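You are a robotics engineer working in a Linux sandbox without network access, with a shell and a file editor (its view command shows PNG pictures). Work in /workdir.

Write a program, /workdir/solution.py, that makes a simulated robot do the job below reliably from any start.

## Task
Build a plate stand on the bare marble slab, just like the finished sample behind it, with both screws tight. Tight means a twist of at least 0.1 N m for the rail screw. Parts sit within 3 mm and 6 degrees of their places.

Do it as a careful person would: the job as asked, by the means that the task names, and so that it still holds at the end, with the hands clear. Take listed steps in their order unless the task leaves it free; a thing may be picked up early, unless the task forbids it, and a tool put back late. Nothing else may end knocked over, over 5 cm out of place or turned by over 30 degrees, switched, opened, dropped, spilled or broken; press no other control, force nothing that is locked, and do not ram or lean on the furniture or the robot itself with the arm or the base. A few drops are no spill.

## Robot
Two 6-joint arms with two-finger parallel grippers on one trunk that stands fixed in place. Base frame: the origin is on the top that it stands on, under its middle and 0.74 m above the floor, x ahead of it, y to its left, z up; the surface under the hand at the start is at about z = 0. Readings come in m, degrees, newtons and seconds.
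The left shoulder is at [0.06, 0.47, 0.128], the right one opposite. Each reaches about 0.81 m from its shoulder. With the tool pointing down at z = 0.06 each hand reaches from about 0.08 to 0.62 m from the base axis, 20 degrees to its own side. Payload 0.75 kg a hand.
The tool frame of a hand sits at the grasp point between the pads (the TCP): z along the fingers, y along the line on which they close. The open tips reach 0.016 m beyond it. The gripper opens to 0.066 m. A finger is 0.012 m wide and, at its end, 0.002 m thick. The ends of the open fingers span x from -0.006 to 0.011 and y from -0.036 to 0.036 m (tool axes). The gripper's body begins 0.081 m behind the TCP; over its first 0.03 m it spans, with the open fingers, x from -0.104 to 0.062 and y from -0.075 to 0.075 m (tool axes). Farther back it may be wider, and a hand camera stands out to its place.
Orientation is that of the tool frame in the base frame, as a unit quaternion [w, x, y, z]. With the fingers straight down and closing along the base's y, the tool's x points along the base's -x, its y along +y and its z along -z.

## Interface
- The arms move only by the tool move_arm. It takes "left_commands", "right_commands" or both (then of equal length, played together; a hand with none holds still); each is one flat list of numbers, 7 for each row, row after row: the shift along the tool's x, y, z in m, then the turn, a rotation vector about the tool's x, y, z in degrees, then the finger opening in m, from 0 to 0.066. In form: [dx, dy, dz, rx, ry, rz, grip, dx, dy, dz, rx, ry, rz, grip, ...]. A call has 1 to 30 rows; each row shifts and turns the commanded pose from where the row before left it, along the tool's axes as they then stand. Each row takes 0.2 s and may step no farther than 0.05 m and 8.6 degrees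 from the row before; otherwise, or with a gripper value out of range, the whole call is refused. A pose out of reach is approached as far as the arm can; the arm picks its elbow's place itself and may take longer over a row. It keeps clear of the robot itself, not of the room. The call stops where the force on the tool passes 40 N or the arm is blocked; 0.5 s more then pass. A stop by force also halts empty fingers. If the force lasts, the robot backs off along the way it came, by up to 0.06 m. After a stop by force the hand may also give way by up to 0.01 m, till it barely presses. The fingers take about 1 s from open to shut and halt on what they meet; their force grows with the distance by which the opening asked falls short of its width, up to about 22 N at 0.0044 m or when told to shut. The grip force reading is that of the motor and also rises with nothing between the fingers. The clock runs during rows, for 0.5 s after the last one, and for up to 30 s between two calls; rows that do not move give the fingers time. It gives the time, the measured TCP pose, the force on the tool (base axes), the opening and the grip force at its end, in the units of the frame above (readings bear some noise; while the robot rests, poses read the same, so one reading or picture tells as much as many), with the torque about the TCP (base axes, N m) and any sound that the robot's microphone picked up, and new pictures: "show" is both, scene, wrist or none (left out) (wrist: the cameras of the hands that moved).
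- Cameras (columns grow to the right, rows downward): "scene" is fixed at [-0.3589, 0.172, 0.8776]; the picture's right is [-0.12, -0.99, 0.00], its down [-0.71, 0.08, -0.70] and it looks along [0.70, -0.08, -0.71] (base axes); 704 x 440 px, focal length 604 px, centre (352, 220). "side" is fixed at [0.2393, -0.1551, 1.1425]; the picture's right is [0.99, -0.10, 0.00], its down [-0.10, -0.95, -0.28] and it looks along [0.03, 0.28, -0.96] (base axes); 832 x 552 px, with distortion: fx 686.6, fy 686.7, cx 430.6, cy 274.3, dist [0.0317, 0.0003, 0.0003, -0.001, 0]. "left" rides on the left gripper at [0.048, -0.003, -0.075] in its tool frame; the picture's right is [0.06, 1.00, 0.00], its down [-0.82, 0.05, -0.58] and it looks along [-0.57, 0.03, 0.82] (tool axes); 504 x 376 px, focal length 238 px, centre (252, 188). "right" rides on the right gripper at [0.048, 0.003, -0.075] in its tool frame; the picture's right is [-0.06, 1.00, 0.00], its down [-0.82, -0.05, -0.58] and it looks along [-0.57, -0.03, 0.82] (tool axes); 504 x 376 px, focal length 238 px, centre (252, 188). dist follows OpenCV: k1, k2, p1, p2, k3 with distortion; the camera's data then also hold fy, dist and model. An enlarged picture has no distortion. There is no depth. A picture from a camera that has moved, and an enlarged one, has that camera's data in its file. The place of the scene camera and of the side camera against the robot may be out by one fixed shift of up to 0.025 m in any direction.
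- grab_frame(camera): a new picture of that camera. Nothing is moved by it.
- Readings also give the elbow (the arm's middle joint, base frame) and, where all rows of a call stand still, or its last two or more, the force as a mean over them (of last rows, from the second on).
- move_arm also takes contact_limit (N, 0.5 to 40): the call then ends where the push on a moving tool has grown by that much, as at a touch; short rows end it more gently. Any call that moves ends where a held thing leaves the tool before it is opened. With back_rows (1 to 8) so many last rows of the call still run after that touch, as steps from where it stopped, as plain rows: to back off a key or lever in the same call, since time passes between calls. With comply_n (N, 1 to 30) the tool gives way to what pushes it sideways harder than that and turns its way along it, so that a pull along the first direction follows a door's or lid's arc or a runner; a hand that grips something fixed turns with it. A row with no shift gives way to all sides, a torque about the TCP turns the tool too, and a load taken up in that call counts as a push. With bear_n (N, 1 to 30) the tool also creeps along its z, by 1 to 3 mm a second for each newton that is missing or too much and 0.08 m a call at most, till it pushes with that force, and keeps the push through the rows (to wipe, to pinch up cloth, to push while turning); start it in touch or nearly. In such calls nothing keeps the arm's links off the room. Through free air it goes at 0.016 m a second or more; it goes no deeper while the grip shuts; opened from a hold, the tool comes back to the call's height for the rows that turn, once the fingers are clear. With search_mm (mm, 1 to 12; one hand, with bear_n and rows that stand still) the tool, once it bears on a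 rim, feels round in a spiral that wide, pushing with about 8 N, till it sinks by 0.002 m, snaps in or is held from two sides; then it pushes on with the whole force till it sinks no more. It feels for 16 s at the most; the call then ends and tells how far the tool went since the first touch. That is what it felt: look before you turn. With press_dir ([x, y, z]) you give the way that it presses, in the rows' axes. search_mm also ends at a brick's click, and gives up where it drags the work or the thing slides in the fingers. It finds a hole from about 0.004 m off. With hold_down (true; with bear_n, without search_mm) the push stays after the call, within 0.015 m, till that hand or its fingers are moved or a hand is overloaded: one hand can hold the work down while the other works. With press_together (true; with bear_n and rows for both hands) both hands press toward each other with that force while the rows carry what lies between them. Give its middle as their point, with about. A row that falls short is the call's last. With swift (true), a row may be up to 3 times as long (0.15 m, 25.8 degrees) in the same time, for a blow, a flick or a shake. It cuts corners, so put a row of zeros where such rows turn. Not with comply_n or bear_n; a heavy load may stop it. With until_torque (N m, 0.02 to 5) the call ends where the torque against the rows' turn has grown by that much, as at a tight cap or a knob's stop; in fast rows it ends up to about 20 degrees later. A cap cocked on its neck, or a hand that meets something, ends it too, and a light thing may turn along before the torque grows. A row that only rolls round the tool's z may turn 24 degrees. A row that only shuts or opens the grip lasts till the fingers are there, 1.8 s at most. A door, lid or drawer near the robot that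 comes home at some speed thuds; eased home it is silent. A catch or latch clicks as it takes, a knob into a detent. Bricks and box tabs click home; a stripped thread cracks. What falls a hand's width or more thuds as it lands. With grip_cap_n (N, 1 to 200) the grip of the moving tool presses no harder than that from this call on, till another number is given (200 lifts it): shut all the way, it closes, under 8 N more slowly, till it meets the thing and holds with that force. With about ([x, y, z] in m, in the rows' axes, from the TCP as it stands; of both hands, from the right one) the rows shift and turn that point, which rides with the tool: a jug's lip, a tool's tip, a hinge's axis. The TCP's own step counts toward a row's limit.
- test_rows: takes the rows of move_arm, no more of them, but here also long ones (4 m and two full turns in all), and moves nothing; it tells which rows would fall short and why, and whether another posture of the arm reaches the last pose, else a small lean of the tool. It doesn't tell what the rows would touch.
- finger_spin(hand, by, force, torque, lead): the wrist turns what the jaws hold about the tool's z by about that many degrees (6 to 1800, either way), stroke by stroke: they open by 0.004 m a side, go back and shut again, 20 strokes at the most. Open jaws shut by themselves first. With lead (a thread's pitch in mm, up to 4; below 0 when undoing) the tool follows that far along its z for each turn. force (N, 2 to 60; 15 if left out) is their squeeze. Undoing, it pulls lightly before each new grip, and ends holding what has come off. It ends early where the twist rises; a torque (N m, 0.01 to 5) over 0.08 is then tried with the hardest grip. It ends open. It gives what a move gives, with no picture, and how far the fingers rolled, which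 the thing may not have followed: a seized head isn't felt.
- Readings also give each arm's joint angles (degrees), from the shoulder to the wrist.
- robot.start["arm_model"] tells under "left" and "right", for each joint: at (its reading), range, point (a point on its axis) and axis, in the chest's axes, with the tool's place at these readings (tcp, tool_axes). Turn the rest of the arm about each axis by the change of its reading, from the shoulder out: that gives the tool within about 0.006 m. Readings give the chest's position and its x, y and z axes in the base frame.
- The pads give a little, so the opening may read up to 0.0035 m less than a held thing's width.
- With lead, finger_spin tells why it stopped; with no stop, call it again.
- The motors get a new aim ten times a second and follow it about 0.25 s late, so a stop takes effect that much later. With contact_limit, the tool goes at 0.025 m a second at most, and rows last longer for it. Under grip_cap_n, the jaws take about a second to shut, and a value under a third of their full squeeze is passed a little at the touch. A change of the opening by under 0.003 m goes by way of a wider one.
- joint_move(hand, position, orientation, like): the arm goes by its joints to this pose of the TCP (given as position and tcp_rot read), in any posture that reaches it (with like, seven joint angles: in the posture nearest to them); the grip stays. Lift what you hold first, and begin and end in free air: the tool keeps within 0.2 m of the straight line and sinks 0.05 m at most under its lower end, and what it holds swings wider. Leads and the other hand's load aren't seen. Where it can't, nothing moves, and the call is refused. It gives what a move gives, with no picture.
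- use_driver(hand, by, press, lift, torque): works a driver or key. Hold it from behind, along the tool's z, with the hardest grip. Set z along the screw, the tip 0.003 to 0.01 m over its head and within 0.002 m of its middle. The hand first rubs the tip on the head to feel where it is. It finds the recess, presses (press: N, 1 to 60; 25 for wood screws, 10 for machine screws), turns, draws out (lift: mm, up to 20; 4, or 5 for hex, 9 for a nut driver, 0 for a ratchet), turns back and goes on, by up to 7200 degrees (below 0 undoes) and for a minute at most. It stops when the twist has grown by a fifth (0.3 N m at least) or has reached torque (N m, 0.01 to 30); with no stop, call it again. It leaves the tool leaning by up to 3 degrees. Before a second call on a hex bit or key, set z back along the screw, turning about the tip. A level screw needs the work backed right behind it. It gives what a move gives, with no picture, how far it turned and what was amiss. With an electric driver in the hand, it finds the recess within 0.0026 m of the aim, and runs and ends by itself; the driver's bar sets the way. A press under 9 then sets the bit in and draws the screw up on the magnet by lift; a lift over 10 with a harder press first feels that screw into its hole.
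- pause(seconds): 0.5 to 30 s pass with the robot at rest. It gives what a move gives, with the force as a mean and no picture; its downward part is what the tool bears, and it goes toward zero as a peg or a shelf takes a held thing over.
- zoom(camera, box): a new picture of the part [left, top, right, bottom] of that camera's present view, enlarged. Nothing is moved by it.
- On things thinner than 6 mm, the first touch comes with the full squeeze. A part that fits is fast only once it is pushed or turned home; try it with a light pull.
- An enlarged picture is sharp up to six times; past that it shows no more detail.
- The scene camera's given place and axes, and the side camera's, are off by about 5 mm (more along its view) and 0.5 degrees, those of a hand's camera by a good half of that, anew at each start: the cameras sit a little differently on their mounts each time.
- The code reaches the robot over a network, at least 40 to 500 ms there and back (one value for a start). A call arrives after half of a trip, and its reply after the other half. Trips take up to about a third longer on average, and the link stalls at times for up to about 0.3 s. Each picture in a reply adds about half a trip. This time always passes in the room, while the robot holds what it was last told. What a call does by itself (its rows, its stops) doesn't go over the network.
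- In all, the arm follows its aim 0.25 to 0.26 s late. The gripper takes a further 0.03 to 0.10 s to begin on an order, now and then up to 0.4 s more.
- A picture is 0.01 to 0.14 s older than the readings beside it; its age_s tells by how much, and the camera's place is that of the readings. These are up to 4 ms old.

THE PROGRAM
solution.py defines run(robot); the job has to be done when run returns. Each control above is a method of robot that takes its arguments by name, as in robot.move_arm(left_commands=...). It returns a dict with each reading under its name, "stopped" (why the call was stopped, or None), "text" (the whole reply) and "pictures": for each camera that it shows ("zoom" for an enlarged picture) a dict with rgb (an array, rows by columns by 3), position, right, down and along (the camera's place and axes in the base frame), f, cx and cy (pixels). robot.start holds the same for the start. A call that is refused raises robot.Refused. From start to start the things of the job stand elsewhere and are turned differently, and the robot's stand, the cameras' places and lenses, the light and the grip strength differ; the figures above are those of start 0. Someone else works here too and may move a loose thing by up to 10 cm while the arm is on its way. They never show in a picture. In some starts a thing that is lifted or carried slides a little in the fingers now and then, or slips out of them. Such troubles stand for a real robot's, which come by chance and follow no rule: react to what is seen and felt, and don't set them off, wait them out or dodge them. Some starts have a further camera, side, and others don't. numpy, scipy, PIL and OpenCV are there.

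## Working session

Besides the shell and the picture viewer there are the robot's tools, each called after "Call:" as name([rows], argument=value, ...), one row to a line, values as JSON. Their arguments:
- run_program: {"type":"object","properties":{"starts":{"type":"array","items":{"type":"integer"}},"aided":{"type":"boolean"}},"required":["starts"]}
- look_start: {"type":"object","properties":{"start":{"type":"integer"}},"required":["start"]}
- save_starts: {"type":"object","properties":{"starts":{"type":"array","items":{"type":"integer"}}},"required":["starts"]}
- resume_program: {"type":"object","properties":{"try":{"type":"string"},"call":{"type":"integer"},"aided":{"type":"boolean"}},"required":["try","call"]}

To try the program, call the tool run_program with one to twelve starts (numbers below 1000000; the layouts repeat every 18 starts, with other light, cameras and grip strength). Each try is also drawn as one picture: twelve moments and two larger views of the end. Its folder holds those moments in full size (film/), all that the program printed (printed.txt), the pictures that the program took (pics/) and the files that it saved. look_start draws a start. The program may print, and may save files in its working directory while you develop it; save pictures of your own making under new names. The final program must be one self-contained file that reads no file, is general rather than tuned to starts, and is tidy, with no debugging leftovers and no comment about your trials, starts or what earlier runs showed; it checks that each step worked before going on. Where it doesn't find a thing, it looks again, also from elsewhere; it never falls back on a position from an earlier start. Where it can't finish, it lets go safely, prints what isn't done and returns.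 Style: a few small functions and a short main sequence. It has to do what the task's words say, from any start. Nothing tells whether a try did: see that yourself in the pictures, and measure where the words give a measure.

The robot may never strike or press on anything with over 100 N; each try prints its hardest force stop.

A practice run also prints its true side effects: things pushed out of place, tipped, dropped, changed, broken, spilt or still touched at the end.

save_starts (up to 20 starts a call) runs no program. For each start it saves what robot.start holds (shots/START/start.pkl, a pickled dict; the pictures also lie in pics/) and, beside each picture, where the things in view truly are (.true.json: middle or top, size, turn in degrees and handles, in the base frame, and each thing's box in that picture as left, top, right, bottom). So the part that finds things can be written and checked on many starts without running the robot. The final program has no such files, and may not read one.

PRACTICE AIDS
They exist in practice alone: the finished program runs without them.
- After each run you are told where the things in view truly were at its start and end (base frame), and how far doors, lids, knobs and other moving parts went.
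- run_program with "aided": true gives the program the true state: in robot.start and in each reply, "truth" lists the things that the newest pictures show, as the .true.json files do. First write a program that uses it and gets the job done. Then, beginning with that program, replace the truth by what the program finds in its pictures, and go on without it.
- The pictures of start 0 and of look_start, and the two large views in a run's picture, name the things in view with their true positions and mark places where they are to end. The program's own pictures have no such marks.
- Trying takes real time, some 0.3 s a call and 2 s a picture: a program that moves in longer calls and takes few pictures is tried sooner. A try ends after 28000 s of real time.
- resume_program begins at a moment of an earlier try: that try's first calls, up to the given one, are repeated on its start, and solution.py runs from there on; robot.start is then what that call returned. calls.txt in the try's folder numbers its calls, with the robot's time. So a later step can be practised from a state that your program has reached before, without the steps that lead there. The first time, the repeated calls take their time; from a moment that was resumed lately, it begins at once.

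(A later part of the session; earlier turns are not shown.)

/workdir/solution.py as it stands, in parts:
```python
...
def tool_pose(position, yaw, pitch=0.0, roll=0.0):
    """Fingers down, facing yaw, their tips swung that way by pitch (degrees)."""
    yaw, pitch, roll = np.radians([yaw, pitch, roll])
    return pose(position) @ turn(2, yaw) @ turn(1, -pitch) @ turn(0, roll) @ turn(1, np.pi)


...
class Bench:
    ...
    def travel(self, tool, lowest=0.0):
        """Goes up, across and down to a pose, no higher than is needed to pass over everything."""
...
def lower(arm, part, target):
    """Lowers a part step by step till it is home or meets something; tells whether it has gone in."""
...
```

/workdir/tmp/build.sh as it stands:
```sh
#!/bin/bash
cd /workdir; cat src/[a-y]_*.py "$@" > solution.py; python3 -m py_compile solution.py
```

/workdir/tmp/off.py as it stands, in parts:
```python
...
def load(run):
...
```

Call:
run_program(starts=[0,2,4], aided=true)

```text
start 0: the program ran to its end; ended at 63 s after 31 calls; force stops 0; side effects: none; picture: runs/024_start0/film.png
truly, at the start (base frame, m): beech rail middle [0.41, 0.314, 0.01], turned 90.0 degrees; short peg middle [0.198, 0.403, 0.039], turned 104.0 degrees; short peg middle [0.207, 0.368, 0.039], turned 104.0 degrees; short peg middle [0.216, 0.333, 0.039], turned 104.0 degrees; short peg middle [0.224, 0.298, 0.039], turned 104.0 degrees; short peg middle [0.233, 0.264, 0.039], turned 104.0 degrees; beech rail middle [0.556, 0.374, 0.01], turned -83.0 degrees; long peg middle [0.245, 0.415, 0.059], turned 104.0 degrees; long peg middle [0.254, 0.38, 0.059], turned 104.0 degrees; long peg middle [0.262, 0.345, 0.059], turned 104.0 degrees; long peg middle [0.271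, 0.31, 0.059], turned 104.0 degrees; long peg middle [0.28, 0.275, 0.059], turned 104.0 degrees; cutlery beaker middle [0.487, 0.129, 0.043], turned -62.0 degrees; rail screw middle [0.243, 0.225, 0.022], turned 104.0 degrees; rail screw middle [0.289, 0.236, 0.022], turned 104.0 degrees; filter bowl middle [0.36, -0.428, 0.08], turned -90.0 degrees
truly, at the end (base frame, m): beech rail middle [0.41, 0.314, 0.01], turned 90.0 degrees; short peg middle [0.198, 0.403, 0.039], turned 104.0 degrees; short peg middle [0.207, 0.368, 0.039], turned 104.0 degrees; short peg middle [0.216, 0.333, 0.039], turned 104.0 degrees; short peg middle [0.224, 0.298, 0.039], turned 104.0 degrees; short peg middle [0.233, 0.264, 0.039], turned 104.0 degrees; beech rail middle [0.556, 0.374, 0.01], turned -83.0 degrees; long peg middle [0.245, 0.415, 0.059], turned 104.0 degrees; long peg middle [0.254, 0.38, 0.059], turned 104.0 degrees; long peg middle [0.262, 0.345, 0.059], turned 104.0 degrees; long peg middle [0.271, 0.31, 0.059], turned 104.0 degrees; long peg middle [0.28, 0.275, 0.059], turned 104.0 degrees; cutlery beaker middle [0.487, 0.129, 0.043], turned -62.0 degrees; rail screw middle [0.243, 0.225, 0.022], turned 104.0 degrees; rail screw middle [0.289, 0.236, 0.022], turned 104.0 degrees; filter bowl middle [0.36, -0.428, 0.08], turned -90.0 degrees
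^^^
  File "solution.py", line 218, in move
    self.follow(straight(self.pose, tool), pace, free)
    ~~~~~~~~~~~^^^^^^^^^^^^^^^^^^^^^^^^^^^^^^^^^^^^^^^
  File "solution.py", line 207, in follow
    for q in map(self.joints, tools):
             ~~~^^^^^^^^^^^^^^^^^^^^
  File "solution.py", line 173, in joints
    raise Trouble("a pose is out of reach")
<run_path>.Trouble: a pose is out of reach

!31 | 31 calls 73 s

start 2: the program ran to its end; ended at 72 s after 30 calls; force stops 0; side effects: none; picture: runs/024_start2/film.png
truly, at the start (base frame, m): beech rail middle [0.082, 0.241, 0.01], turned -112.0 degrees; short peg middle [0.299, 0.454, 0.039], turned 87.0 degrees; short peg middle [0.298, 0.418, 0.039], turned 87.0 degrees; short peg middle [0.296, 0.382, 0.039], turned 87.0 degrees; short peg middle [0.294, 0.346, 0.039], turned 87.0 degrees; short peg middle [0.292, 0.31, 0.039], turned 87.0 degrees; beech rail middle [0.464, 0.287, 0.01], turned -106.0 degrees; long peg middle [0.347, 0.451, 0.059], turned 87.0 degrees; long peg middle [0.345, 0.416, 0.059], turned 87.0 degrees; long peg middle [0.344, 0.38, 0.059], turned 87.0 degrees; long peg middle [0.342, 0.344, 0.059], turned 87.0 degrees; long peg middle [0.34, 0.308, 0.059], turned 87.0 degrees; cutlery beaker middle [0.491, 0.096, 0.043], turned 83.0 degrees; rail screw middle [0.29, 0.27, 0.022], turned 87.0 degrees; rail screw middle [0.338, 0.268, 0.022], turned 87.0 degrees; filter bowl middle [0.36, -0.428, 0.08], turned -90.0 degrees
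truly, at the end (base frame, m): beech rail middle [0.082, 0.241, 0.01], turned -112.0 degrees; short peg middle [0.299, 0.454, 0.039], turned 87.0 degrees; short peg middle [0.298, 0.418, 0.039], turned 87.0 degrees; short peg middle [0.296, 0.382, 0.039], turned 87.0 degrees; short peg middle [0.294, 0.346, 0.039], turned 87.0 degrees; short peg middle [0.292, 0.31, 0.039], turned 87.0 degrees; beech rail middle [0.464, 0.287, 0.01], turned -106.0 degrees; long peg middle [0.347, 0.451, 0.059], turned 87.0 degrees; long peg middle [0.345, 0.416, 0.059], turned 87.0 degrees; long peg middle [0.344, 0.38, 0.059], turned 87.0 degrees; long peg middle [0.342, 0.344, 0.059], turned 87.0 degrees; long peg middle [0.34, 0.308, 0.059], turned 87.0 degrees; cutlery beaker middle [0.491, 0.096, 0.043], turned 83.0 degrees; rail screw middle [0.29, 0.27, 0.022], turned 87.0 degrees; rail screw middle [0.338, 0.268, 0.022], turned 87.0 degrees; filter bowl middle [0.36, -0.428, 0.08], turned -90.0 degrees
^^^
  File "solution.py", line 218, in move
    self.follow(straight(self.pose, tool), pace, free)
    ~~~~~~~~~~~^^^^^^^^^^^^^^^^^^^^^^^^^^^^^^^^^^^^^^^
  File "solution.py", line 207, in follow
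    for q in map(self.joints, tools):
             ~~~^^^^^^^^^^^^^^^^^^^^
  File "solution.py", line 173, in joints
    raise Trouble("a pose is out of reach")
<run_path>.Trouble: a pose is out of reach

!30 | 30 calls 79 s

start 4: the program ran to its end; ended at 76 s after 32 calls; force stops 0; side effects: none; picture: runs/024_start4/film.png
truly, at the start (base frame, m): beech rail middle [0.39, 0.305, 0.01], turned -90.0 degrees; short peg middle [0.283, 0.45, 0.039], turned 91.0 degrees; short peg middle [0.283, 0.414, 0.039], turned 91.0 degrees; short peg middle [0.284, 0.378, 0.039], turned 91.0 degrees; short peg middle [0.285, 0.342, 0.039], turned 91.0 degrees; short peg middle [0.286, 0.306, 0.039], turned 91.0 degrees; beech rail middle [0.515, 0.365, 0.01], turned 116.0 degrees; long peg middle [0.331, 0.452, 0.059], turned 91.0 degrees; long peg middle [0.331, 0.416, 0.059], turned 91.0 degrees; long peg middle [0.332, 0.38, 0.059], turned 91.0 degrees; long peg middle [0.333, 0.344, 0.059], turned 91.0 degrees; long peg middle [0.334, 0.308, 0.059], turned 91.0 degrees; cutlery beaker middle [0.491, 0.203, 0.043], turned 139.0 degrees; rail screw middle [0.287, 0.266, 0.022], turned 91.0 degrees; rail screw middle [0.335, 0.268, 0.022], turned 91.0 degrees; bare marble slab middle [0.35, 0.0, 0.016], turned -90.0 degrees
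truly, at the end (base frame, m): beech rail middle [0.39, 0.305, 0.01], turned -90.0 degrees; short peg middle [0.283, 0.45, 0.039], turned 91.0 degrees; short peg middle [0.283, 0.414, 0.039], turned 91.0 degrees; short peg middle [0.284, 0.378, 0.039], turned 91.0 degrees; short peg middle [0.285, 0.342, 0.039], turned 91.0 degrees; short peg middle [0.286, 0.306, 0.039], turned 91.0 degrees; beech rail middle [0.515, 0.365, 0.01], turned 116.0 degrees; long peg middle [0.331, 0.452, 0.059], turned 91.0 degrees; long peg middle [0.331, 0.416, 0.059], turned 91.0 degrees; long peg middle [0.332, 0.38, 0.059], turned 91.0 degrees; long peg middle [0.333, 0.344, 0.059], turned 91.0 degrees; long peg middle [0.334, 0.308, 0.059], turned 91.0 degrees; cutlery beaker middle [0.491, 0.203, 0.043], turned 139.0 degrees; rail screw middle [0.287, 0.266, 0.022], turned 91.0 degrees; rail screw middle [0.335, 0.268, 0.022], turned 91.0 degrees; filter bowl middle [0.36, -0.428, 0.08], turned -90.0 degrees
^^^
  File "solution.py", line 218, in move
    self.follow(straight(self.pose, tool), pace, free)
    ~~~~~~~~~~~^^^^^^^^^^^^^^^^^^^^^^^^^^^^^^^^^^^^^^^
  File "solution.py", line 207, in follow
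    for q in map(self.joints, tools):
             ~~~^^^^^^^^^^^^^^^^^^^^
  File "solution.py", line 173, in joints
    raise Trouble("a pose is out of reach")
<run_path>.Trouble: a pose is out of reach

!32 | 32 calls 83 s
```

```bash
cd /workdir; sed -i 's/arm.move(tool_pose((0.36, 0.2, 0.22), -42 + angle \/ 2)); q0/bench.travel(tool_pose((0.36, 0.2, 0.22), -42 + angle \/ 2), HIGH); q0/' tmp/e6.py; tmp/build.sh tmp/dev.py tmp/e6.py; grep -c "bench.travel(tool_pose((0.36" solution.py
```

```text
1
```

Call:
run_program(starts=[2,4], aided=true)

```text
start 2: the program ran to its end; ended at 239 s after 92 calls; force stops 0; side effects: none; picture: runs/025_start2/film.png
truly, at the start (base frame, m): beech rail middle [0.082, 0.241, 0.01], turned -112.0 degrees; short peg middle [0.299, 0.454, 0.039], turned 87.0 degrees; short peg middle [0.298, 0.418, 0.039], turned 87.0 degrees; short peg middle [0.296, 0.382, 0.039], turned 87.0 degrees; short peg middle [0.294, 0.346, 0.039], turned 87.0 degrees; short peg middle [0.292, 0.31, 0.039], turned 87.0 degrees; beech rail middle [0.464, 0.287, 0.01], turned -106.0 degrees; long peg middle [0.347, 0.451, 0.059], turned 87.0 degrees; long peg middle [0.345, 0.416, 0.059], turned 87.0 degrees; long peg middle [0.344, 0.38, 0.059], turned 87.0 degrees; long peg middle [0.342, 0.344, 0.059], turned 87.0 degrees; long peg middle [0.34, 0.308, 0.059], turned 87.0 degrees; cutlery beaker middle [0.491, 0.096, 0.043], turned 83.0 degrees; rail screw middle [0.29, 0.27, 0.022], turned 87.0 degrees; rail screw middle [0.338, 0.268, 0.022], turned 87.0 degrees; filter bowl middle [0.36, -0.428, 0.08], turned -90.0 degrees
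truly, at the end (base frame, m): beech rail middle [0.082, 0.241, 0.01], turned -112.0 degrees; short peg middle [0.299, 0.454, 0.039], turned 87.0 degrees; short peg middle [0.297, 0.418, 0.039], turned 87.0 degrees; short peg middle [0.295, 0.382, 0.039], turned 87.0 degrees; short peg middle [0.293, 0.346, 0.039], turned 87.0 degrees; short peg middle [0.291, 0.311, 0.039], turned 87.0 degrees; beech rail middle [0.464, 0.287, 0.01], turned -106.0 degrees; long peg middle [0.347, 0.451, 0.059], turned 87.0 degrees; long peg middle [0.345, 0.415, 0.059], turned 87.0 degrees; long peg middle [0.343, 0.38, 0.059], turned 87.0 degrees; long peg middle [0.341, 0.344, 0.059], turned 87.0 degrees; long peg middle [0.338, 0.308, 0.059], turned 87.0 degrees; cutlery beaker middle [0.491, 0.096, 0.043], turned 83.0 degrees; rail screw middle [0.288, 0.271, 0.022], turned 87.0 degrees; rail screw middle [0.335, 0.269, 0.022], turned 88.0 degrees; filter bowl middle [0.36, -0.428, 0.08], turned -90.0 degrees
air 200/0.02:199 200/0.04:199 200/0.06:200 200/0.02:199 200/0.04:200 200/0.06:200 48/0.02:48 48/0.04:47 48/0.06:48 48/0.02:48 48/0.04:48 48/0.06:48
F0 3.3 grip 20.1 op 9.8 | 4:8.8N/-0.2 7:11.2N/-0.4 10:14.0N/-1.3 13:13.2N/-1.5 16:16.1N/-1.8 19:14.7N/-2.2 22:13.8N/-5.6 25:10.2N/-6.3 28:10.6N/-6.9 31:11.9N/-8.5 op 8.7
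F0 3.1 grip 13.9 op 0.0 | 4:1.5N/-1.8 7:2.5N/-4.1 10:1.1N/-4.9 13:1.7N/-6.3 16:0.4N/-7.6 op 0.0
 | 92 calls 218 s

start 4: the program ran to its end; ended at 223 s after 83 calls; force stops 0; side effects: none; picture: runs/025_start4/film.png
truly, at the start (base frame, m): beech rail middle [0.39, 0.305, 0.01], turned -90.0 degrees; short peg middle [0.283, 0.45, 0.039], turned 91.0 degrees; short peg middle [0.283, 0.414, 0.039], turned 91.0 degrees; short peg middle [0.284, 0.378, 0.039], turned 91.0 degrees; short peg middle [0.285, 0.342, 0.039], turned 91.0 degrees; short peg middle [0.286, 0.306, 0.039], turned 91.0 degrees; beech rail middle [0.515, 0.365, 0.01], turned 116.0 degrees; long peg middle [0.331, 0.452, 0.059], turned 91.0 degrees; long peg middle [0.331, 0.416, 0.059], turned 91.0 degrees; long peg middle [0.332, 0.38, 0.059], turned 91.0 degrees; long peg middle [0.333, 0.344, 0.059], turned 91.0 degrees; long peg middle [0.334, 0.308, 0.059], turned 91.0 degrees; cutlery beaker middle [0.491, 0.203, 0.043], turned 139.0 degrees; rail screw middle [0.287, 0.266, 0.022], turned 91.0 degrees; rail screw middle [0.335, 0.268, 0.022], turned 91.0 degrees; bare marble slab middle [0.35, 0.0, 0.016], turned -90.0 degrees
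truly, at the end (base frame, m): beech rail middle [0.39, 0.305, 0.01], turned -90.0 degrees; short peg middle [0.282, 0.451, 0.039], turned 91.0 degrees; short peg middle [0.283, 0.415, 0.039], turned 91.0 degrees; short peg middle [0.284, 0.379, 0.039], turned 91.0 degrees; short peg middle [0.285, 0.343, 0.039], turned 91.0 degrees; short peg middle [0.285, 0.307, 0.039], turned 91.0 degrees; beech rail middle [0.515, 0.365, 0.01], turned 116.0 degrees; long peg middle [0.33, 0.452, 0.059], turned 91.0 degrees; long peg middle [0.331, 0.416, 0.059], turned 91.0 degrees; long peg middle [0.332, 0.38, 0.059], turned 91.0 degrees; long peg middle [0.333, 0.344, 0.059], turned 91.0 degrees; long peg middle [0.333, 0.308, 0.059], turned 91.0 degrees; cutlery beaker middle [0.491, 0.203, 0.043], turned 139.0 degrees; rail screw middle [0.286, 0.267, 0.022], turned 91.0 degrees; rail screw middle [0.334, 0.268, 0.022], turned 92.0 degrees; peg block middle [0.308, 0.361, 0.011], turned -89.0 degrees
air 200/0.02:199 200/0.04:199 200/0.06:199 200/0.02:199 200/0.04:199 200/0.06:199 48/0.02:47 48/0.04:47 48/0.06:47 48/0.02:47 48/0.04:47 48/0.06:48
F0 2.8 grip 33.0 op 9.7 | 4:10.9N/-0.1 7:11.0N/-0.1 10:15.1N/-0.1 13:14.5N/-0.2 16:19.9N/-0.2 19:20.5N/-0.4 22:20.5N/-0.4 25:20.8N/-0.5 28:22.9N/-0.8 31:22.8N/-1.8 34:24.1N/-2.7 37:24.2N/-3.0 40:26.0N/-3.2 43:21.8N/-6.3 op 9.7
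sp(), HIGH)), HIGH - 0.02); locate(bench, screw)
                                                                                         ~~~~~~^^^^^^^^^^^^^^
  File "solution.py", line 1158, in g
    try: r = f(*a, **k)
             ~^^^^^^^^^
  File "solution.py", line 919, in locate
    raise Trouble("the " + part.name + " is not where it was")
<run_path>.Trouble: the screw is not where it was

!83 | 83 calls 213 s
```

```bash
cd /workdir; python3 - <<'E'
import json,glob
for s in range(18):
    seen={}
    for f in sorted(glob.glob(f'shots/{s}/**/*.true.json',recursive=True)):
        d=json.load(open(f)); L=d if isinstance(d,list) else d.get('things',d)
        for t in L:
            if 'driver' in t['name'] or 'slab' in t['name'] or 'sample' in t['name'].lower(): seen[t['name']]={k:v for k,v in t.items() if k not in('name','box')}
    print(s,seen if s<1 else {k:(v['centre'],v['yaw']) for k,v in seen.items()})
E
ls runs/002_start0/pics | grep zoom; grep -n zoom runs/002_start0/solution.py | cut -c1-220
```

```text
0 {}
1 {'bare marble slab': ([0.35, 0.0, 0.016], -90.0)}
2 {}
3 {'bare marble slab': ([0.35, 0.0, 0.016], -90.0)}
4 {'bare marble slab': ([0.35, 0.0, 0.016], -90.0)}
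5 {}
6 {}
7 {'bare marble slab': ([0.35, 0.0, 0.016], -90.0)}
8 {}
9 {}
10 {}
11 {'bare marble slab': ([0.35, 0.0, 0.016], -90.0)}
12 {}
13 {}
14 {'bare marble slab': ([0.35, 0.0, 0.016], -90.0)}
15 {}
16 {'bare marble slab': ([0.35, 0.0, 0.016], -90.0)}
17 {'bare marble slab': ([0.35, 0.0, 0.016], -90.0)}
001_zoom.json
001_zoom.png
002_zoom.json
002_zoom.png
003_zoom.json
003_zoom.png
004_zoom.json
004_zoom.png
005_zoom.json
005_zoom.png
006_zoom.json
006_zoom.png
007_zoom.json
007_zoom.png
031_zoom.json
031_zoom.png
032_zoom.json
032_zoom.png
033_zoom.json
033_zoom.png
19:        z=robot.zoom(camera='side',box=box); print(z['text'],{k:(v if k!='rgb' else v.shape) for k,v in z['pictures']['zoom'].items()})
20:    z=robot.zoom(camera='scene',box=[265,105,425,205])
21:    z=robot.zoom(camera='scene',box=[235,290,295,350])
33:    z=robot.zoom(camera='left',box=[168,100,336,226]); print(z['text'],{k:(v if k!='rgb' else v.shape) for k,v in z['pictures']['zoom'].items()})
34:    z=robot.zoom(camera='left',box=[0,0,504,376]); print(z['text'],{k:(v if k!='rgb' else v.shape) for k,v in z['pictures']['zoom'].items()})
35:    z=robot.zoom(camera='left',box=[200,0,300,300]); print(z['text'],{k:(v if k!='rgb' else v.shape) for k,v in z['pictures']['zoom'].items()})
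```

```bash
cd /workdir; ls; ls src tmp old; wc -l src/*.py; cat tmp/build.sh
```

```text
__pycache__
old
pics
runs
shots
solution.py
src
start0
tmp
old:
dev1.py
off1.py
rest.py
src1
src_022

src:
a_base.py
b_vision.py
c_things.py
d_motion.py
e_survey.py
f_job.py

tmp:
a.png
an1.py
an10.py
an11.py
an12.py
an13.py
an14.py
an15.py
an16.py
an17.py
an18.py
an19.py
an2.py
an20.py
an21.py
an22.py
an23.py
an24.py
an25.py
an3.py
an4.py
an5.py
an6.py
an7.py
an8.py
an9.py
b.png
build.sh
cal.pkl
cal7.pkl
cal8.pkl
d14.pkl
d16.pkl
dev.py
e1.py
e2.py
e3.py
e4.py
e5.py
e6.py
ef.py
f0.png
f5.png
kin.py
meas.py
mont.py
off.py
plot.py
pnp0.pkl
pnp5.pkl
recal.py
sheet.py
sheet0.png
sheet1.png
sheet2.png
sheet2.py
show.py
st.py
state.py
strokes.py
t_plan.py
t_screw.py
t_spot.py
  291 src/a_base.py
  213 src/b_vision.py
  144 src/c_things.py
  106 src/d_motion.py
  118 src/e_survey.py
  246 src/f_job.py
 1118 total
#!/bin/bash
cd /workdir; cat src/[a-y]_*.py "$@" > solution.py; python3 -m py_compile solution.py
```

```bash
cd /workdir; cat src/a_base.py src/b_vision.py
```

```text
"""Builds the plate stand with the left arm, guided by that hand's camera."""
from copy import copy
from types import SimpleNamespace

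import cv2
import numpy as np
from numpy.linalg import inv, norm
from scipy.ndimage import map_coordinates
from scipy.optimize import least_squares
from scipy.spatial import cKDTree
from scipy.spatial.transform import Rotation

# Sizes in m. Poses are 4 x 4 matrices; the frame of a part lies in the middle of its underside.
OPEN, PAD, TIP = 0.066, 0.004, 0.016
SLAB = np.array([0.15, 0.31, 0.018])
RAIL = np.array([0.022, 0.23, 0.02])
RAIL_X, RAIL_Y, RAIL_END = (-0.042, 0.042), 0.03, 0.104
PEG_HOLES = np.arange(-2, 3) * 0.038
RING_Y = -0.1213


class Trouble(Exception):
    """A step did not work."""


# ---------------------------------------------------------------- geometry

def pose(position=(0, 0, 0), rotation=np.eye(3)):
    matrix = np.eye(4)
    matrix[:3, :3], matrix[:3, 3] = rotation, position
    return matrix


def shift(x=0.0, y=0.0, z=0.0):
    return pose((x, y, z))


def turn(axis, angle):
    """A rotation by an angle in radians about axis 0, 1 or 2."""
    i, j = (axis + 1) % 3, (axis + 2) % 3
    matrix = np.eye(4)
    matrix[i, i] = matrix[j, j] = np.cos(angle)
    matrix[j, i], matrix[i, j] = np.sin(angle), -np.sin(angle)
    return matrix


def from_vector(vector):
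    return pose(vector[:3], Rotation.from_rotvec(vector[3:]).as_matrix())


def to_vector(matrix):
    return np.r_[matrix[:3, 3], Rotation.from_matrix(matrix[:3, :3]).as_rotvec()]


def apply(matrix, points):
    return np.asarray(points) @ matrix[:3, :3].T + matrix[:3, 3]


def heading(matrix):
    return np.arctan2(matrix[1, 0], matrix[0, 0])


def on_table(x, y, yaw):
    return shift(x, y) @ turn(2, yaw)


def tool_pose(position, yaw, pitch=0.0, roll=0.0):
    """Fingers down, facing yaw, their tips swung that way by pitch (degrees)."""
    yaw, pitch, roll = np.radians([yaw, pitch, roll])
    return pose(position) @ turn(2, yaw) @ turn(1, -pitch) @ turn(0, roll) @ turn(1, np.pi)


# ---------------------------------------------------------------- arm

SHOULDER = np.array([0.06, 0.47, 0.1279])
UPPER_ARM, FOREARM, HAND = np.array([0.05955, 0, 0.3]), 0.3, 0.1998
JOINT_LOW = np.radians([-170, -98, 22, -170, 12, -168])
JOINT_HIGH = np.radians([170, 66, 172, 170, 121, 168])


def link_frames(q):
    base = pose(SHOULDER) @ turn(2, -q[0])
    upper = base @ turn(1, q[1])
    elbow = upper @ pose(UPPER_ARM) @ turn(1, q[2] - np.pi / 2)
    forearm = elbow @ shift(FOREARM) @ turn(0, -q[3])
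    wrist = forearm @ turn(1, q[4])
    tool = wrist @ turn(0, -q[5]) @ shift(HAND) @ turn(1, np.pi / 2)
    return base, upper, elbow, forearm, wrist, tool


def forward(q):
    return link_frames(q)[-1]


def joint_axes(q):
    frames = link_frames(q)
    axes = [sign * f[:3, k] for f, k, sign in zip(frames, (2, 1, 1, 0, 1, 2), (-1, 1, 1, -1, 1, -1))]
    return np.array(axes), np.array([f[:3, 3] for f in frames])


def inverse(tool):
    """The joint angles for a tool pose, or None where it is out of reach."""
    x, y, z = tool[:3, 3] - HAND * tool[:3, 2] - SHOULDER
    span, upper = norm([x, y, z]), norm(UPPER_ARM)
    if not 0.05 < span < upper + FOREARM:
        return None
    crank = np.arctan2(UPPER_ARM[0], UPPER_ARM[2])
    q0 = -np.arctan2(y, x)
    q1 = np.arctan2(np.hypot(x, y), z) - np.arccos((upper**2 + span**2 - FOREARM**2) / (2 * upper * span)) - crank
    q2 = crank + np.pi - np.arccos((upper**2 + FOREARM**2 - span**2) / (2 * upper * FOREARM))
    w = turn(1, np.pi / 2 - q1 - q2) @ turn(2, q0) @ tool @ turn(1, -np.pi / 2)
    q = np.array([q0, q1, q2, -np.arctan2(w[1, 0], -w[2, 0]), np.arccos(w[0, 0]), -np.arctan2(w[0, 1], w[0, 2])])
    return q if np.all((JOINT_LOW < q) & (q < JOINT_HIGH)) else None


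def joint_lag(q):
    """How far each joint hangs behind its aim under gravity, and how far more friction holds it."""
    axes, points = joint_axes(q)
    masses = ((0.8, (points[1] + points[2]) / 2, 1), (0.8, (points[2] + points[3]) / 2, 2),
              (0.9, 0.55 * points[3] + 0.45 * points[5], 5))
    torque = sum(m * (np.cross(c - points, [0, 0, -9.8]) * axes).sum(1) * (np.arange(6) <= last)
                 for m, c, last in masses)
    sag = -np.radians([0, 0.145, 0.14, 0.5, 0.5, 0]) * torque
    return sag, np.radians([0.2, 0.17 + 0.085 * abs(torque[1]), 0.5, 0.2, 0.3, 0.18])


def read_tool(reply, hand="left"):
    w, x, y, z = reply[hand + "_tcp_rot"]
    return pose(reply[hand + "_position"], Rotation.from_quat([x, y, z, w]).as_matrix())


def read_joints(reply):
    """The joint angles, sharpened by the finer reading of the tool's pose."""
    q = np.radians(np.delete(reply["left_joint angles"], 2))
    axes, points = joint_axes(q)
    read, reckoned = read_tool(reply), forward(q)
    slopes = np.vstack([np.cross(axes, points[5] - points).T, axes.T, np.eye(6)])
    error = np.r_[read[:3, 3] - reckoned[:3, 3], to_vector(read @ inv(reckoned))[3:], np.zeros(6)]
    weight = 1 / np.repeat([1e-4, 7e-4, 5e-4, 5e-4], 3)
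    return q + np.linalg.lstsq(slopes * weight[:, None], error * weight, rcond=None)[0]


def row(start, end, grip):
    step = to_vector(inv(start) @ end)
    return [*map(float, step[:3]), *map(float, np.degrees(step[3:])), float(grip)]


class Arm:
    """The left arm. Its poses are true ones: the readings, corrected by the calibrated joint offsets."""

    def __init__(self, robot):
        self.robot, self.stand, self.offsets, self.grip = robot, np.eye(4), np.zeros(6), OPEN
        self.trim = np.zeros((2, 6))
        self.take(robot.start)
        picture = robot.start["pictures"]["left"]
        axes = Rotation.from_matrix(np.array([picture[k] for k in ("right", "down", "along")]).T)
        self.mount = inv(forward(self.q)) @ pose(picture["position"], axes.as_matrix())
        self.anchor()

    def take(self, reply):
        self.reply, self.q, self.opening = reply, read_joints(reply), reply["left_opening"]

    def tool_at(self, q):
        return self.stand @ forward(q + self.offsets)

    @property
    def pose(self):
        return self.tool_at(self.q)

    def joints(self, tool):
        q = inverse(inv(self.stand) @ tool)
        if q is None:
            raise Trouble("a pose is out of reach")
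        return q - self.offsets

    def rows(self, aims):
        chain = [forward(q) for q in [self.aim, *aims]]
        return [value for a, b in zip(chain, chain[1:]) for value in row(a, b, self.grip)]

    def send(self, rows, **options):
        """Gives why the rows ended early, or None."""
        self.take(self.robot.move_arm(left_commands=rows, **options))
        why = self.reply["stopped"] or ("out of reach" if "out of reach" in self.reply["text"] else None)
        if why:
            self.aim, self.anchored = self.q + joint_lag(self.q)[0], False
        return why

    def play(self, aims, **options):
        """Sends the motors through a list of joint aims."""
        for first in range(0, len(aims), 30):
            rows, self.aim = self.rows(aims[first:first + 30]), aims[first:first + 30][-1]
            why = self.send(rows, **options)
            if why:
                raise Trouble("the arm was stopped: " + why)

    def anchor(self):
        """Tells the motors an absolute aim, here in free air, so that later rows start from a known pose."""
        self.aim, self.anchored = self.q + joint_lag(self.q)[0], True
        tool = forward(self.aim)
        x, y, z, w = map(float, Rotation.from_matrix(tool[:3, :3]).as_quat())
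        self.take(self.robot.joint_move(hand="left", position=tool[:3, 3].tolist(), orientation=[w, x, y, z],
                                        like=self.reply["left_joint angles"]))

    def follow(self, tools, pace=1.0, free=True):
        """Moves through tool poses, making up for sag and friction; what is left over in free air is learned."""
        aims, before = [self.aim], self.q
        for q in map(self.joints, tools):
            sag, friction = joint_lag(q)
            way = np.clip((q - before) / np.radians(0.1), -1, 1)
            blend = np.array([1 - way, 1 + way]) / 2
            aims.append(q + sag + friction * way + (blend * self.trim).sum(0))
            before = q
        self.play(timed(aims, pace))
        if free and self.anchored:
            self.trim += 0.25 * blend * np.clip(q - self.q, -0.01, 0.01)

    def move(self, tool, pace=1.0, free=True):
        self.follow(straight(self.pose, tool), pace, free)

    def sweep(self, start, end):
        """Poses on the way from one to another, with the joints turning evenly."""
        start, end = self.joints(start), self.joints(end)
        return [self.tool_at(q) for q in np.linspace(start, end, int(np.degrees(abs(end - start).max()) / 3) + 3)]

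    def can_reach(self, tools):
        """Whether the robot's own body lets the hand go to the first pose and on through the others."""
        way = self.sweep(self.pose, tools[0])
        aims = [self.joints(tool) for tool in way[1::len(way) // 12 + 1] + list(tools)]
        return "every row is in reach" in self.robot.test_rows(left_commands=self.rows(aims))["text"]

    def roll(self, angle, step, x=0.0, **options):
        """Rolls the hand clockwise (degrees) round a line x off its axis; tells if a twist stopped it on the way."""
        count, start = int(angle / step) + 1, self.q[5]
        self.aim = inverse(forward(self.aim) @ shift(x) @ turn(2, np.radians(angle)) @ shift(-x))
        if x:
            options["about"] = [x, 0, 0]
        why = self.send([0, 0, 0, 0, 0, float(angle / count), self.grip] * count, **options)
        return "torque" in (why or "") and np.degrees(start - self.q[5]) < angle - 2.5 * step

    def miss(self, tool, point):
        return apply(self.pose, point) - apply(tool, point)

    def fingers(self, grip):
        self.grip = grip
        self.play([self.aim] * 2)

    def look(self):
        self.play([self.aim], show="wrist")
        return View(self, self.reply["pictures"]["left"])

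    def zoom(self, view, point):
        """A close-up of the part of a view round a point."""
        half = np.array([100, 75])
        middle = np.clip(view.pixels(apply(inv(view.camera), point)), half, view.bright.shape[::-1] - half)
        box = [int(side) for side in np.r_[middle - half, middle + half]]
        return View(self, self.robot.zoom(camera="left", box=box)["pictures"]["zoom"])


def straight(start, end):
    """Poses along the straight line from one pose to another."""
    step = to_vector(inv(start) @ end)
    count = int(max(norm(step[:3]) / 0.02, norm(step[3:]) / 0.1)) + 1
    return [start @ from_vector(step * k / count) for k in range(1, count + 1)]


def timed(aims, pace):
    """Resamples a joint path into rows that start and end gently."""
    tools = [forward(q) for q in aims]
    steps = np.array([to_vector(inv(a) @ b) for a, b in zip(tools, tools[1:])])
    cost = np.maximum(norm(steps[:, :3], axis=1) / 0.042, norm(steps[:, 3:], axis=1) / np.radians(7.2)) / pace
    along = np.r_[0, np.cumsum(cost + 1e-6)]
    count = int(along[-1]) + 3
    speed = np.minimum(np.minimum(np.arange(1, count + 1), np.arange(count, 0, -1)), 3)
    while along[-1] * speed.max() > speed.sum():
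        speed = np.insert(speed, len(speed) // 2, 3)
    marks = np.cumsum(speed) / speed.sum() * along[-1]
    return list(np.array([np.interp(marks, along, joint) for joint in np.array(aims).T]).T)


def park_right_arm(robot):
    """Takes the right hand to its own side."""
    reply = robot.start
    for _ in range(4):
        tool = read_tool(reply, "right")
        if tool[1, 3] < -0.35:
            return
        path = [tool, *straight(tool, pose((0.33, -0.45, 0.25), tool[:3, :3]))][:31]
        reply = robot.move_arm(right_commands=[value for a, b in zip(path, path[1:]) for value in row(a, b, OPEN)])
    raise Trouble("the right hand is in the way")


# ---------------------------------------------------------------- pictures

LIGHT, DARK, WARM, COLD, OTHER = (1, 0), (-1, 0), (0, 1), (0, -1), (0, 0)
AREA, CELL = (-0.08, -0.2, 0.7, 0.68), 0.002
FINGER_HULL = np.array([(x, y, z) for xs, ys, z in (((-0.002, 0.011), (-0.0005, 0.003), 0.016),
                                                   ((0.022,), (0.001, 0.09), -0.042),
                                                   ((-0.025,), (0.001, 0.09), -0.07)) for x in xs for y in ys])


class View:
    """A picture of the hand's camera: its brightness, its warmth and what the fingers leave clear."""

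    def __init__(self, arm, picture):
        self.arm, self.q, self.f = arm, arm.q, picture["f"]
        self.centre = np.array([picture["cx"], picture["cy"]]) - 0.5
        light = cv2.GaussianBlur((np.float32(picture["rgb"]) / 255) ** 2.2, (0, 0), 0.7)
        self.bright, self.warm = light.mean(2), light[..., 0] - light[..., 2]
        self.clear = cv2.erode(np.ones(self.bright.shape, np.uint8), np.ones((5, 5)), borderValue=0)
        finger = FINGER_HULL + [0, arm.opening / 2, 0]
        self.clear = self.without(apply(arm.pose, finger * [1, side, 1]) for side in (-1, 1)).clear

    def without(self, bodies):
        """The same view, with all blanked out that these bodies of points may hide."""
        view, hidden = copy(self), np.zeros_like(self.clear)
        for points in (apply(inv(self.camera), body) for body in bodies):
            if (points[:, 2] > 0).any():
                cv2.fillConvexPoly(hidden, cv2.convexHull(np.int32(self.pixels(points))), 1)
        view.clear = self.clear & (1 - cv2.dilate(hidden, np.ones((5, 5))))
        return view

    @property
    def camera(self):
        return self.arm.tool_at(self.q) @ self.arm.mount

    def pixels(self, points):
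        return points[..., :2] / np.maximum(points[..., 2:], 0.002) * self.f + self.centre


def edge(points, along, outward, outside):
    """Edge samples: place, direction, outward direction, and how the outside differs from the inside."""
    return np.hstack([np.broadcast_to(part, (len(points), np.shape(part)[-1]))
                      for part in (points, along, outward, outside)])


def line(start, end, outward, outside, step=0.004):
    way = np.subtract(end, start)
    count = max(2, int(norm(way) / step))
    return edge(start + (np.arange(count)[:, None] + 0.5) / count * way, way / norm(way), outward, outside)


def circle(centre, radius, outside, count=16):
    angle = np.arange(count) * 2 * np.pi / count
    outward = np.c_[np.cos(angle), np.sin(angle), 0 * angle]
    return edge(centre + radius * outward, np.cross([0, 0, 1], outward), outward, outside)


def facing(edges, eye, sign=1):
    """The samples on the side toward the eye, or with sign -1 away from it."""
    sight = eye - edges[:, :3]
    return edges[sign * (sight * edges[:, 6:9]).sum(1) > 0]


def rectangle(size, z, outside):
    a, b = size[0] / 2, size[1] / 2
    return np.vstack([line((-a, s * b, z), (a, s * b, z), (0, s, 0), outside) for s in (-1, 1)]
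                     + [line((s * a, -b, z), (s * a, b, z), (s, 0, 0), outside) for s in (-1, 1)])


def cylinder(eye, radius, low, high, outside, bevel=0.0, step=0.003):
    """The outline of an upright cylinder, as the eye sees it."""
    angle = np.arctan2(eye[1], eye[0]) + np.array([-1, 1]) * np.arccos(min(radius / norm(eye[:2]), 1))
    sides = [line(radius * n + (0, 0, low + bevel), radius * n + (0, 0, high - bevel), n, outside, step)
             for n in np.c_[np.cos(angle), np.sin(angle), [0, 0]]]
    count = max(24, int(6 * radius / step))
    ends = [facing(circle((0, 0, z), radius - bevel / 4, outside, count), eye, sign * np.sign(eye[2] - z))
            for z, sign in ((low + 0.4 * bevel, 1), (high - 0.4 * bevel, -1))]
    return np.vstack(sides + ends)


def moved(model, place):
    """An edge model that stands at a place in another frame."""
    def edges(eye):
        samples = model(apply(inv(place), eye))
        return edge(apply(place, samples[:, :3]), samples[:, 3:6] @ place[:3, :3].T,
                    samples[:, 6:9] @ place[:3, :3].T, samples[:, 9:])
    return edges


def above(model, place, z):
    """What is left of an edge model that stands at a place, above the level z there."""
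    def edges(eye):
        samples = model(eye)
        return samples[apply(place, samples[:, :3])[:, 2] > z + 0.001]
    return edges


def find_edges(view, placed, edges, reach):
    """Looks for each edge sample across its direction, within reach pixels."""
    at = view.pixels(apply(placed, edges[:, :3]))
    along, outward = (view.pixels(apply(placed, edges[:, :3] + 1e-4 * edges[:, k:k + 3])) - at for k in (3, 6))
    normal = along[:, ::-1] * [1, -1] / (norm(along, axis=1, keepdims=True) + 1e-9)
    normal *= np.sign((normal * outward).sum(1, keepdims=True))
    offsets = np.arange(-reach - 1, reach + 1.01, 0.5)
    probes = (at[:, None] + offsets[:, None] * normal[:, None]).transpose(2, 0, 1)[::-1]
    clear = map_coordinates(view.clear, probes, order=0) > 0
    bright, warm = (map_coordinates(channel, probes, order=1) for channel in (view.bright, view.warm))
    brighter, warmer = ((c[:, 2:] - c[:, :-2]) / (bright.mean(1, keepdims=True) + 0.01) for c in (bright, warm))
    slope = np.where(edges[:, 9:].any(1, keepdims=True), edges[:, 9:10] * brighter + edges[:, 10:] * warmer,
                     np.hypot(brighter, warmer)) * (clear[:, 2:] & clear[:, :-2])
    best = np.argmax(slope[:, 1:-1] * np.exp(-0.5 * (offsets[2:-2] / reach) ** 2), axis=1) + 1
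    before, peak, after = (slope[np.arange(len(best)), best + k] for k in (-1, 0, 1))
    visible = clear[:, len(offsets) // 2]
    found = visible & (peak > 0.06) & (peak >= np.maximum(before, after)) & (before * after != 0)
    offset = offsets[best + 1] + 0.25 * (before - after) / np.minimum(before - 2 * peak + after, -1e-9)
    return visible, found, at + offset[:, None] * normal, normal


class Fit:
    """The pose of an edge model in a view, fitted from a guess that is good to spread (m and radians)."""

    def __init__(self, view, model, guess, spread, reaches=(8, 5, 3, 2, 2)):
        origin, prior = inv(view.camera) @ guess, np.diag(1 / np.square([*spread, 0.2]))
        self.view, self.placed, glare = view, origin, 0.0
        for reach in reaches:
            edges = model(inv(self.placed)[:3, 3])
            visible, found, seen, normal = find_edges(view, self.placed, edges, reach)
            points, side, seen, normal = edges[found, :3], np.sign(edges[found, 9:].sum(1)), seen[found], normal[found]
            for scale in np.maximum(reach / np.array([2, 4, 6]), 0.4):
                local = apply(self.placed, points)
                error = ((view.pixels(local) - seen) * normal).sum(1) + glare * side
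                pull = np.c_[normal, -(normal * local[:, :2]).sum(1) / local[:, 2]] * view.f / local[:, 2:]
                pull = pull @ self.placed[:3, :3]
                slopes = np.c_[pull, np.cross(points, pull), side]
                weight = 0.5 / (scale * (1 + (error / scale) ** 2)) ** 2
                stiffness = slopes.T @ (slopes * weight[:, None]) + prior
                push = slopes.T @ (weight * error) + prior @ [*to_vector(inv(origin) @ self.placed), glare]
                step = -np.linalg.solve(stiffness, push)
                self.placed, glare = self.placed @ from_vector(step[:6]), glare + step[6]
        self.doubt, self.glare = inv(stiffness)[:6, :6], glare
        self.count = int((abs(error) < 1).sum())
        self.share = self.count / max(visible.sum(), 1)

    @property
    def pose(self):
        return self.view.camera @ self.placed


def plan(view, channel, z, area, cell):
    """A picture redrawn as a map of the level z over area (x0, y0, x1, y1), and where that map is valid."""
    to_camera = inv(view.camera) @ np.array([[cell, 0, area[0]], [0, cell, area[1]], [0, 0, z], [0, 0, 1]])
    lens = np.array([[view.f, 0, view.centre[0]], [0, view.f, view.centre[1]], [0, 0, 1]])
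    size = tuple(int(round((area[k + 2] - area[k]) / cell)) for k in (0, 1))
    drawn, valid = (cv2.warpPerspective(np.float32(layer), lens @ to_camera[:3], size,
                                        flags=cv2.INTER_LINEAR | cv2.WARP_INVERSE_MAP)
                    for layer in (channel, view.clear))
    return drawn, np.float32(valid > 0.99)


def correlate(image, kernel):
    return cv2.filter2D(image, -1, np.float32(kernel), borderType=cv2.BORDER_CONSTANT)


def kernel_grid(radius, cell, yaw):
    """The coordinates, in the frame of a part turned by yaw, of the cells round it."""
    y, x = np.mgrid[-int(radius / cell):int(radius / cell) + 1, -int(radius / cell):int(radius / cell) + 1] * cell
    return x * np.cos(yaw) + y * np.sin(yaw), y * np.cos(yaw) - x * np.sin(yaw)


def patch_mean(drawn, valid, patch):
    """At each place of a map, its mean under a patch, and the share of the patch that is valid."""
    cover = correlate(valid, patch / patch.sum())
    return correlate(drawn * valid, patch / patch.sum()) / np.maximum(cover, 0.3), cover


def peaks(scores, yaws, area, cell, count, apart):
    """The best places in a stack of score maps, one map for each yaw: (score, pose)."""
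    best, which, found = np.max(scores, 0), np.argmax(scores, 0), []
    for _ in range(count):
        j, i = np.unravel_index(np.argmax(best), best.shape)
        found.append((best[j, i], on_table(area[0] + i * cell, area[1] + j * cell, yaws[which[j, i]])))
        cv2.circle(best, (int(i), int(j)), int(apart / cell), -9, -1)
    return found


def spot_map(views, z, radius, outside):
    """How much each place on the level z looks like a disc that differs so from what is round it."""
    x, y = kernel_grid(radius + 0.006, CELL, 0)
    distance, sector = np.hypot(x, y), np.round(np.arctan2(y, x) / (np.pi / 4)) % 4
    around = abs(distance - radius - 0.003) < 0.0025
    patches = [distance < radius - 0.0005] + [around & (sector == k) for k in range(4)]
    total, weights = 0, 0.05
    for view in views:
        channel = outside[0] * np.log(view.bright + 0.01) + outside[1] * view.warm / (view.bright + 0.01)
        drawn, valid = plan(view, channel, z, AREA, CELL)
        means, seen = np.moveaxis([patch_mean(drawn, valid, patch) for patch in patches], 1, 0)
        weight = np.clip(2 * seen.min(0) - 0.8, 0, 1)
        contrast = 0.75 * means[1:].min(0) + 0.25 * means[1:].mean(0) - means[0]
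        total, weights = total + weight * np.tanh(2 * contrast), weights + weight
    return np.float32(total / weights)


def spot(views, marks, yaws, count=6):
    """Likely poses of a thing that shows as discs: (x, y, z, radius, outside)."""
    maps = {kind: spot_map(views, *kind) for kind in {mark[2:] for mark in marks}}
    scores = []
    for yaw in yaws:
        steps = apply(turn(2, yaw), [(*mark[:2], 0) for mark in marks])[:, :2] / CELL
        layers = [cv2.warpAffine(maps[mark[2:]], np.c_[np.eye(2), -step], maps[mark[2:]].shape[::-1])
                  for mark, step in zip(marks, steps)]
        scores.append(np.mean(layers, 0) - 0.5 * np.std(layers, 0))
    return peaks(scores, yaws, AREA, CELL, count, 0.012)
```

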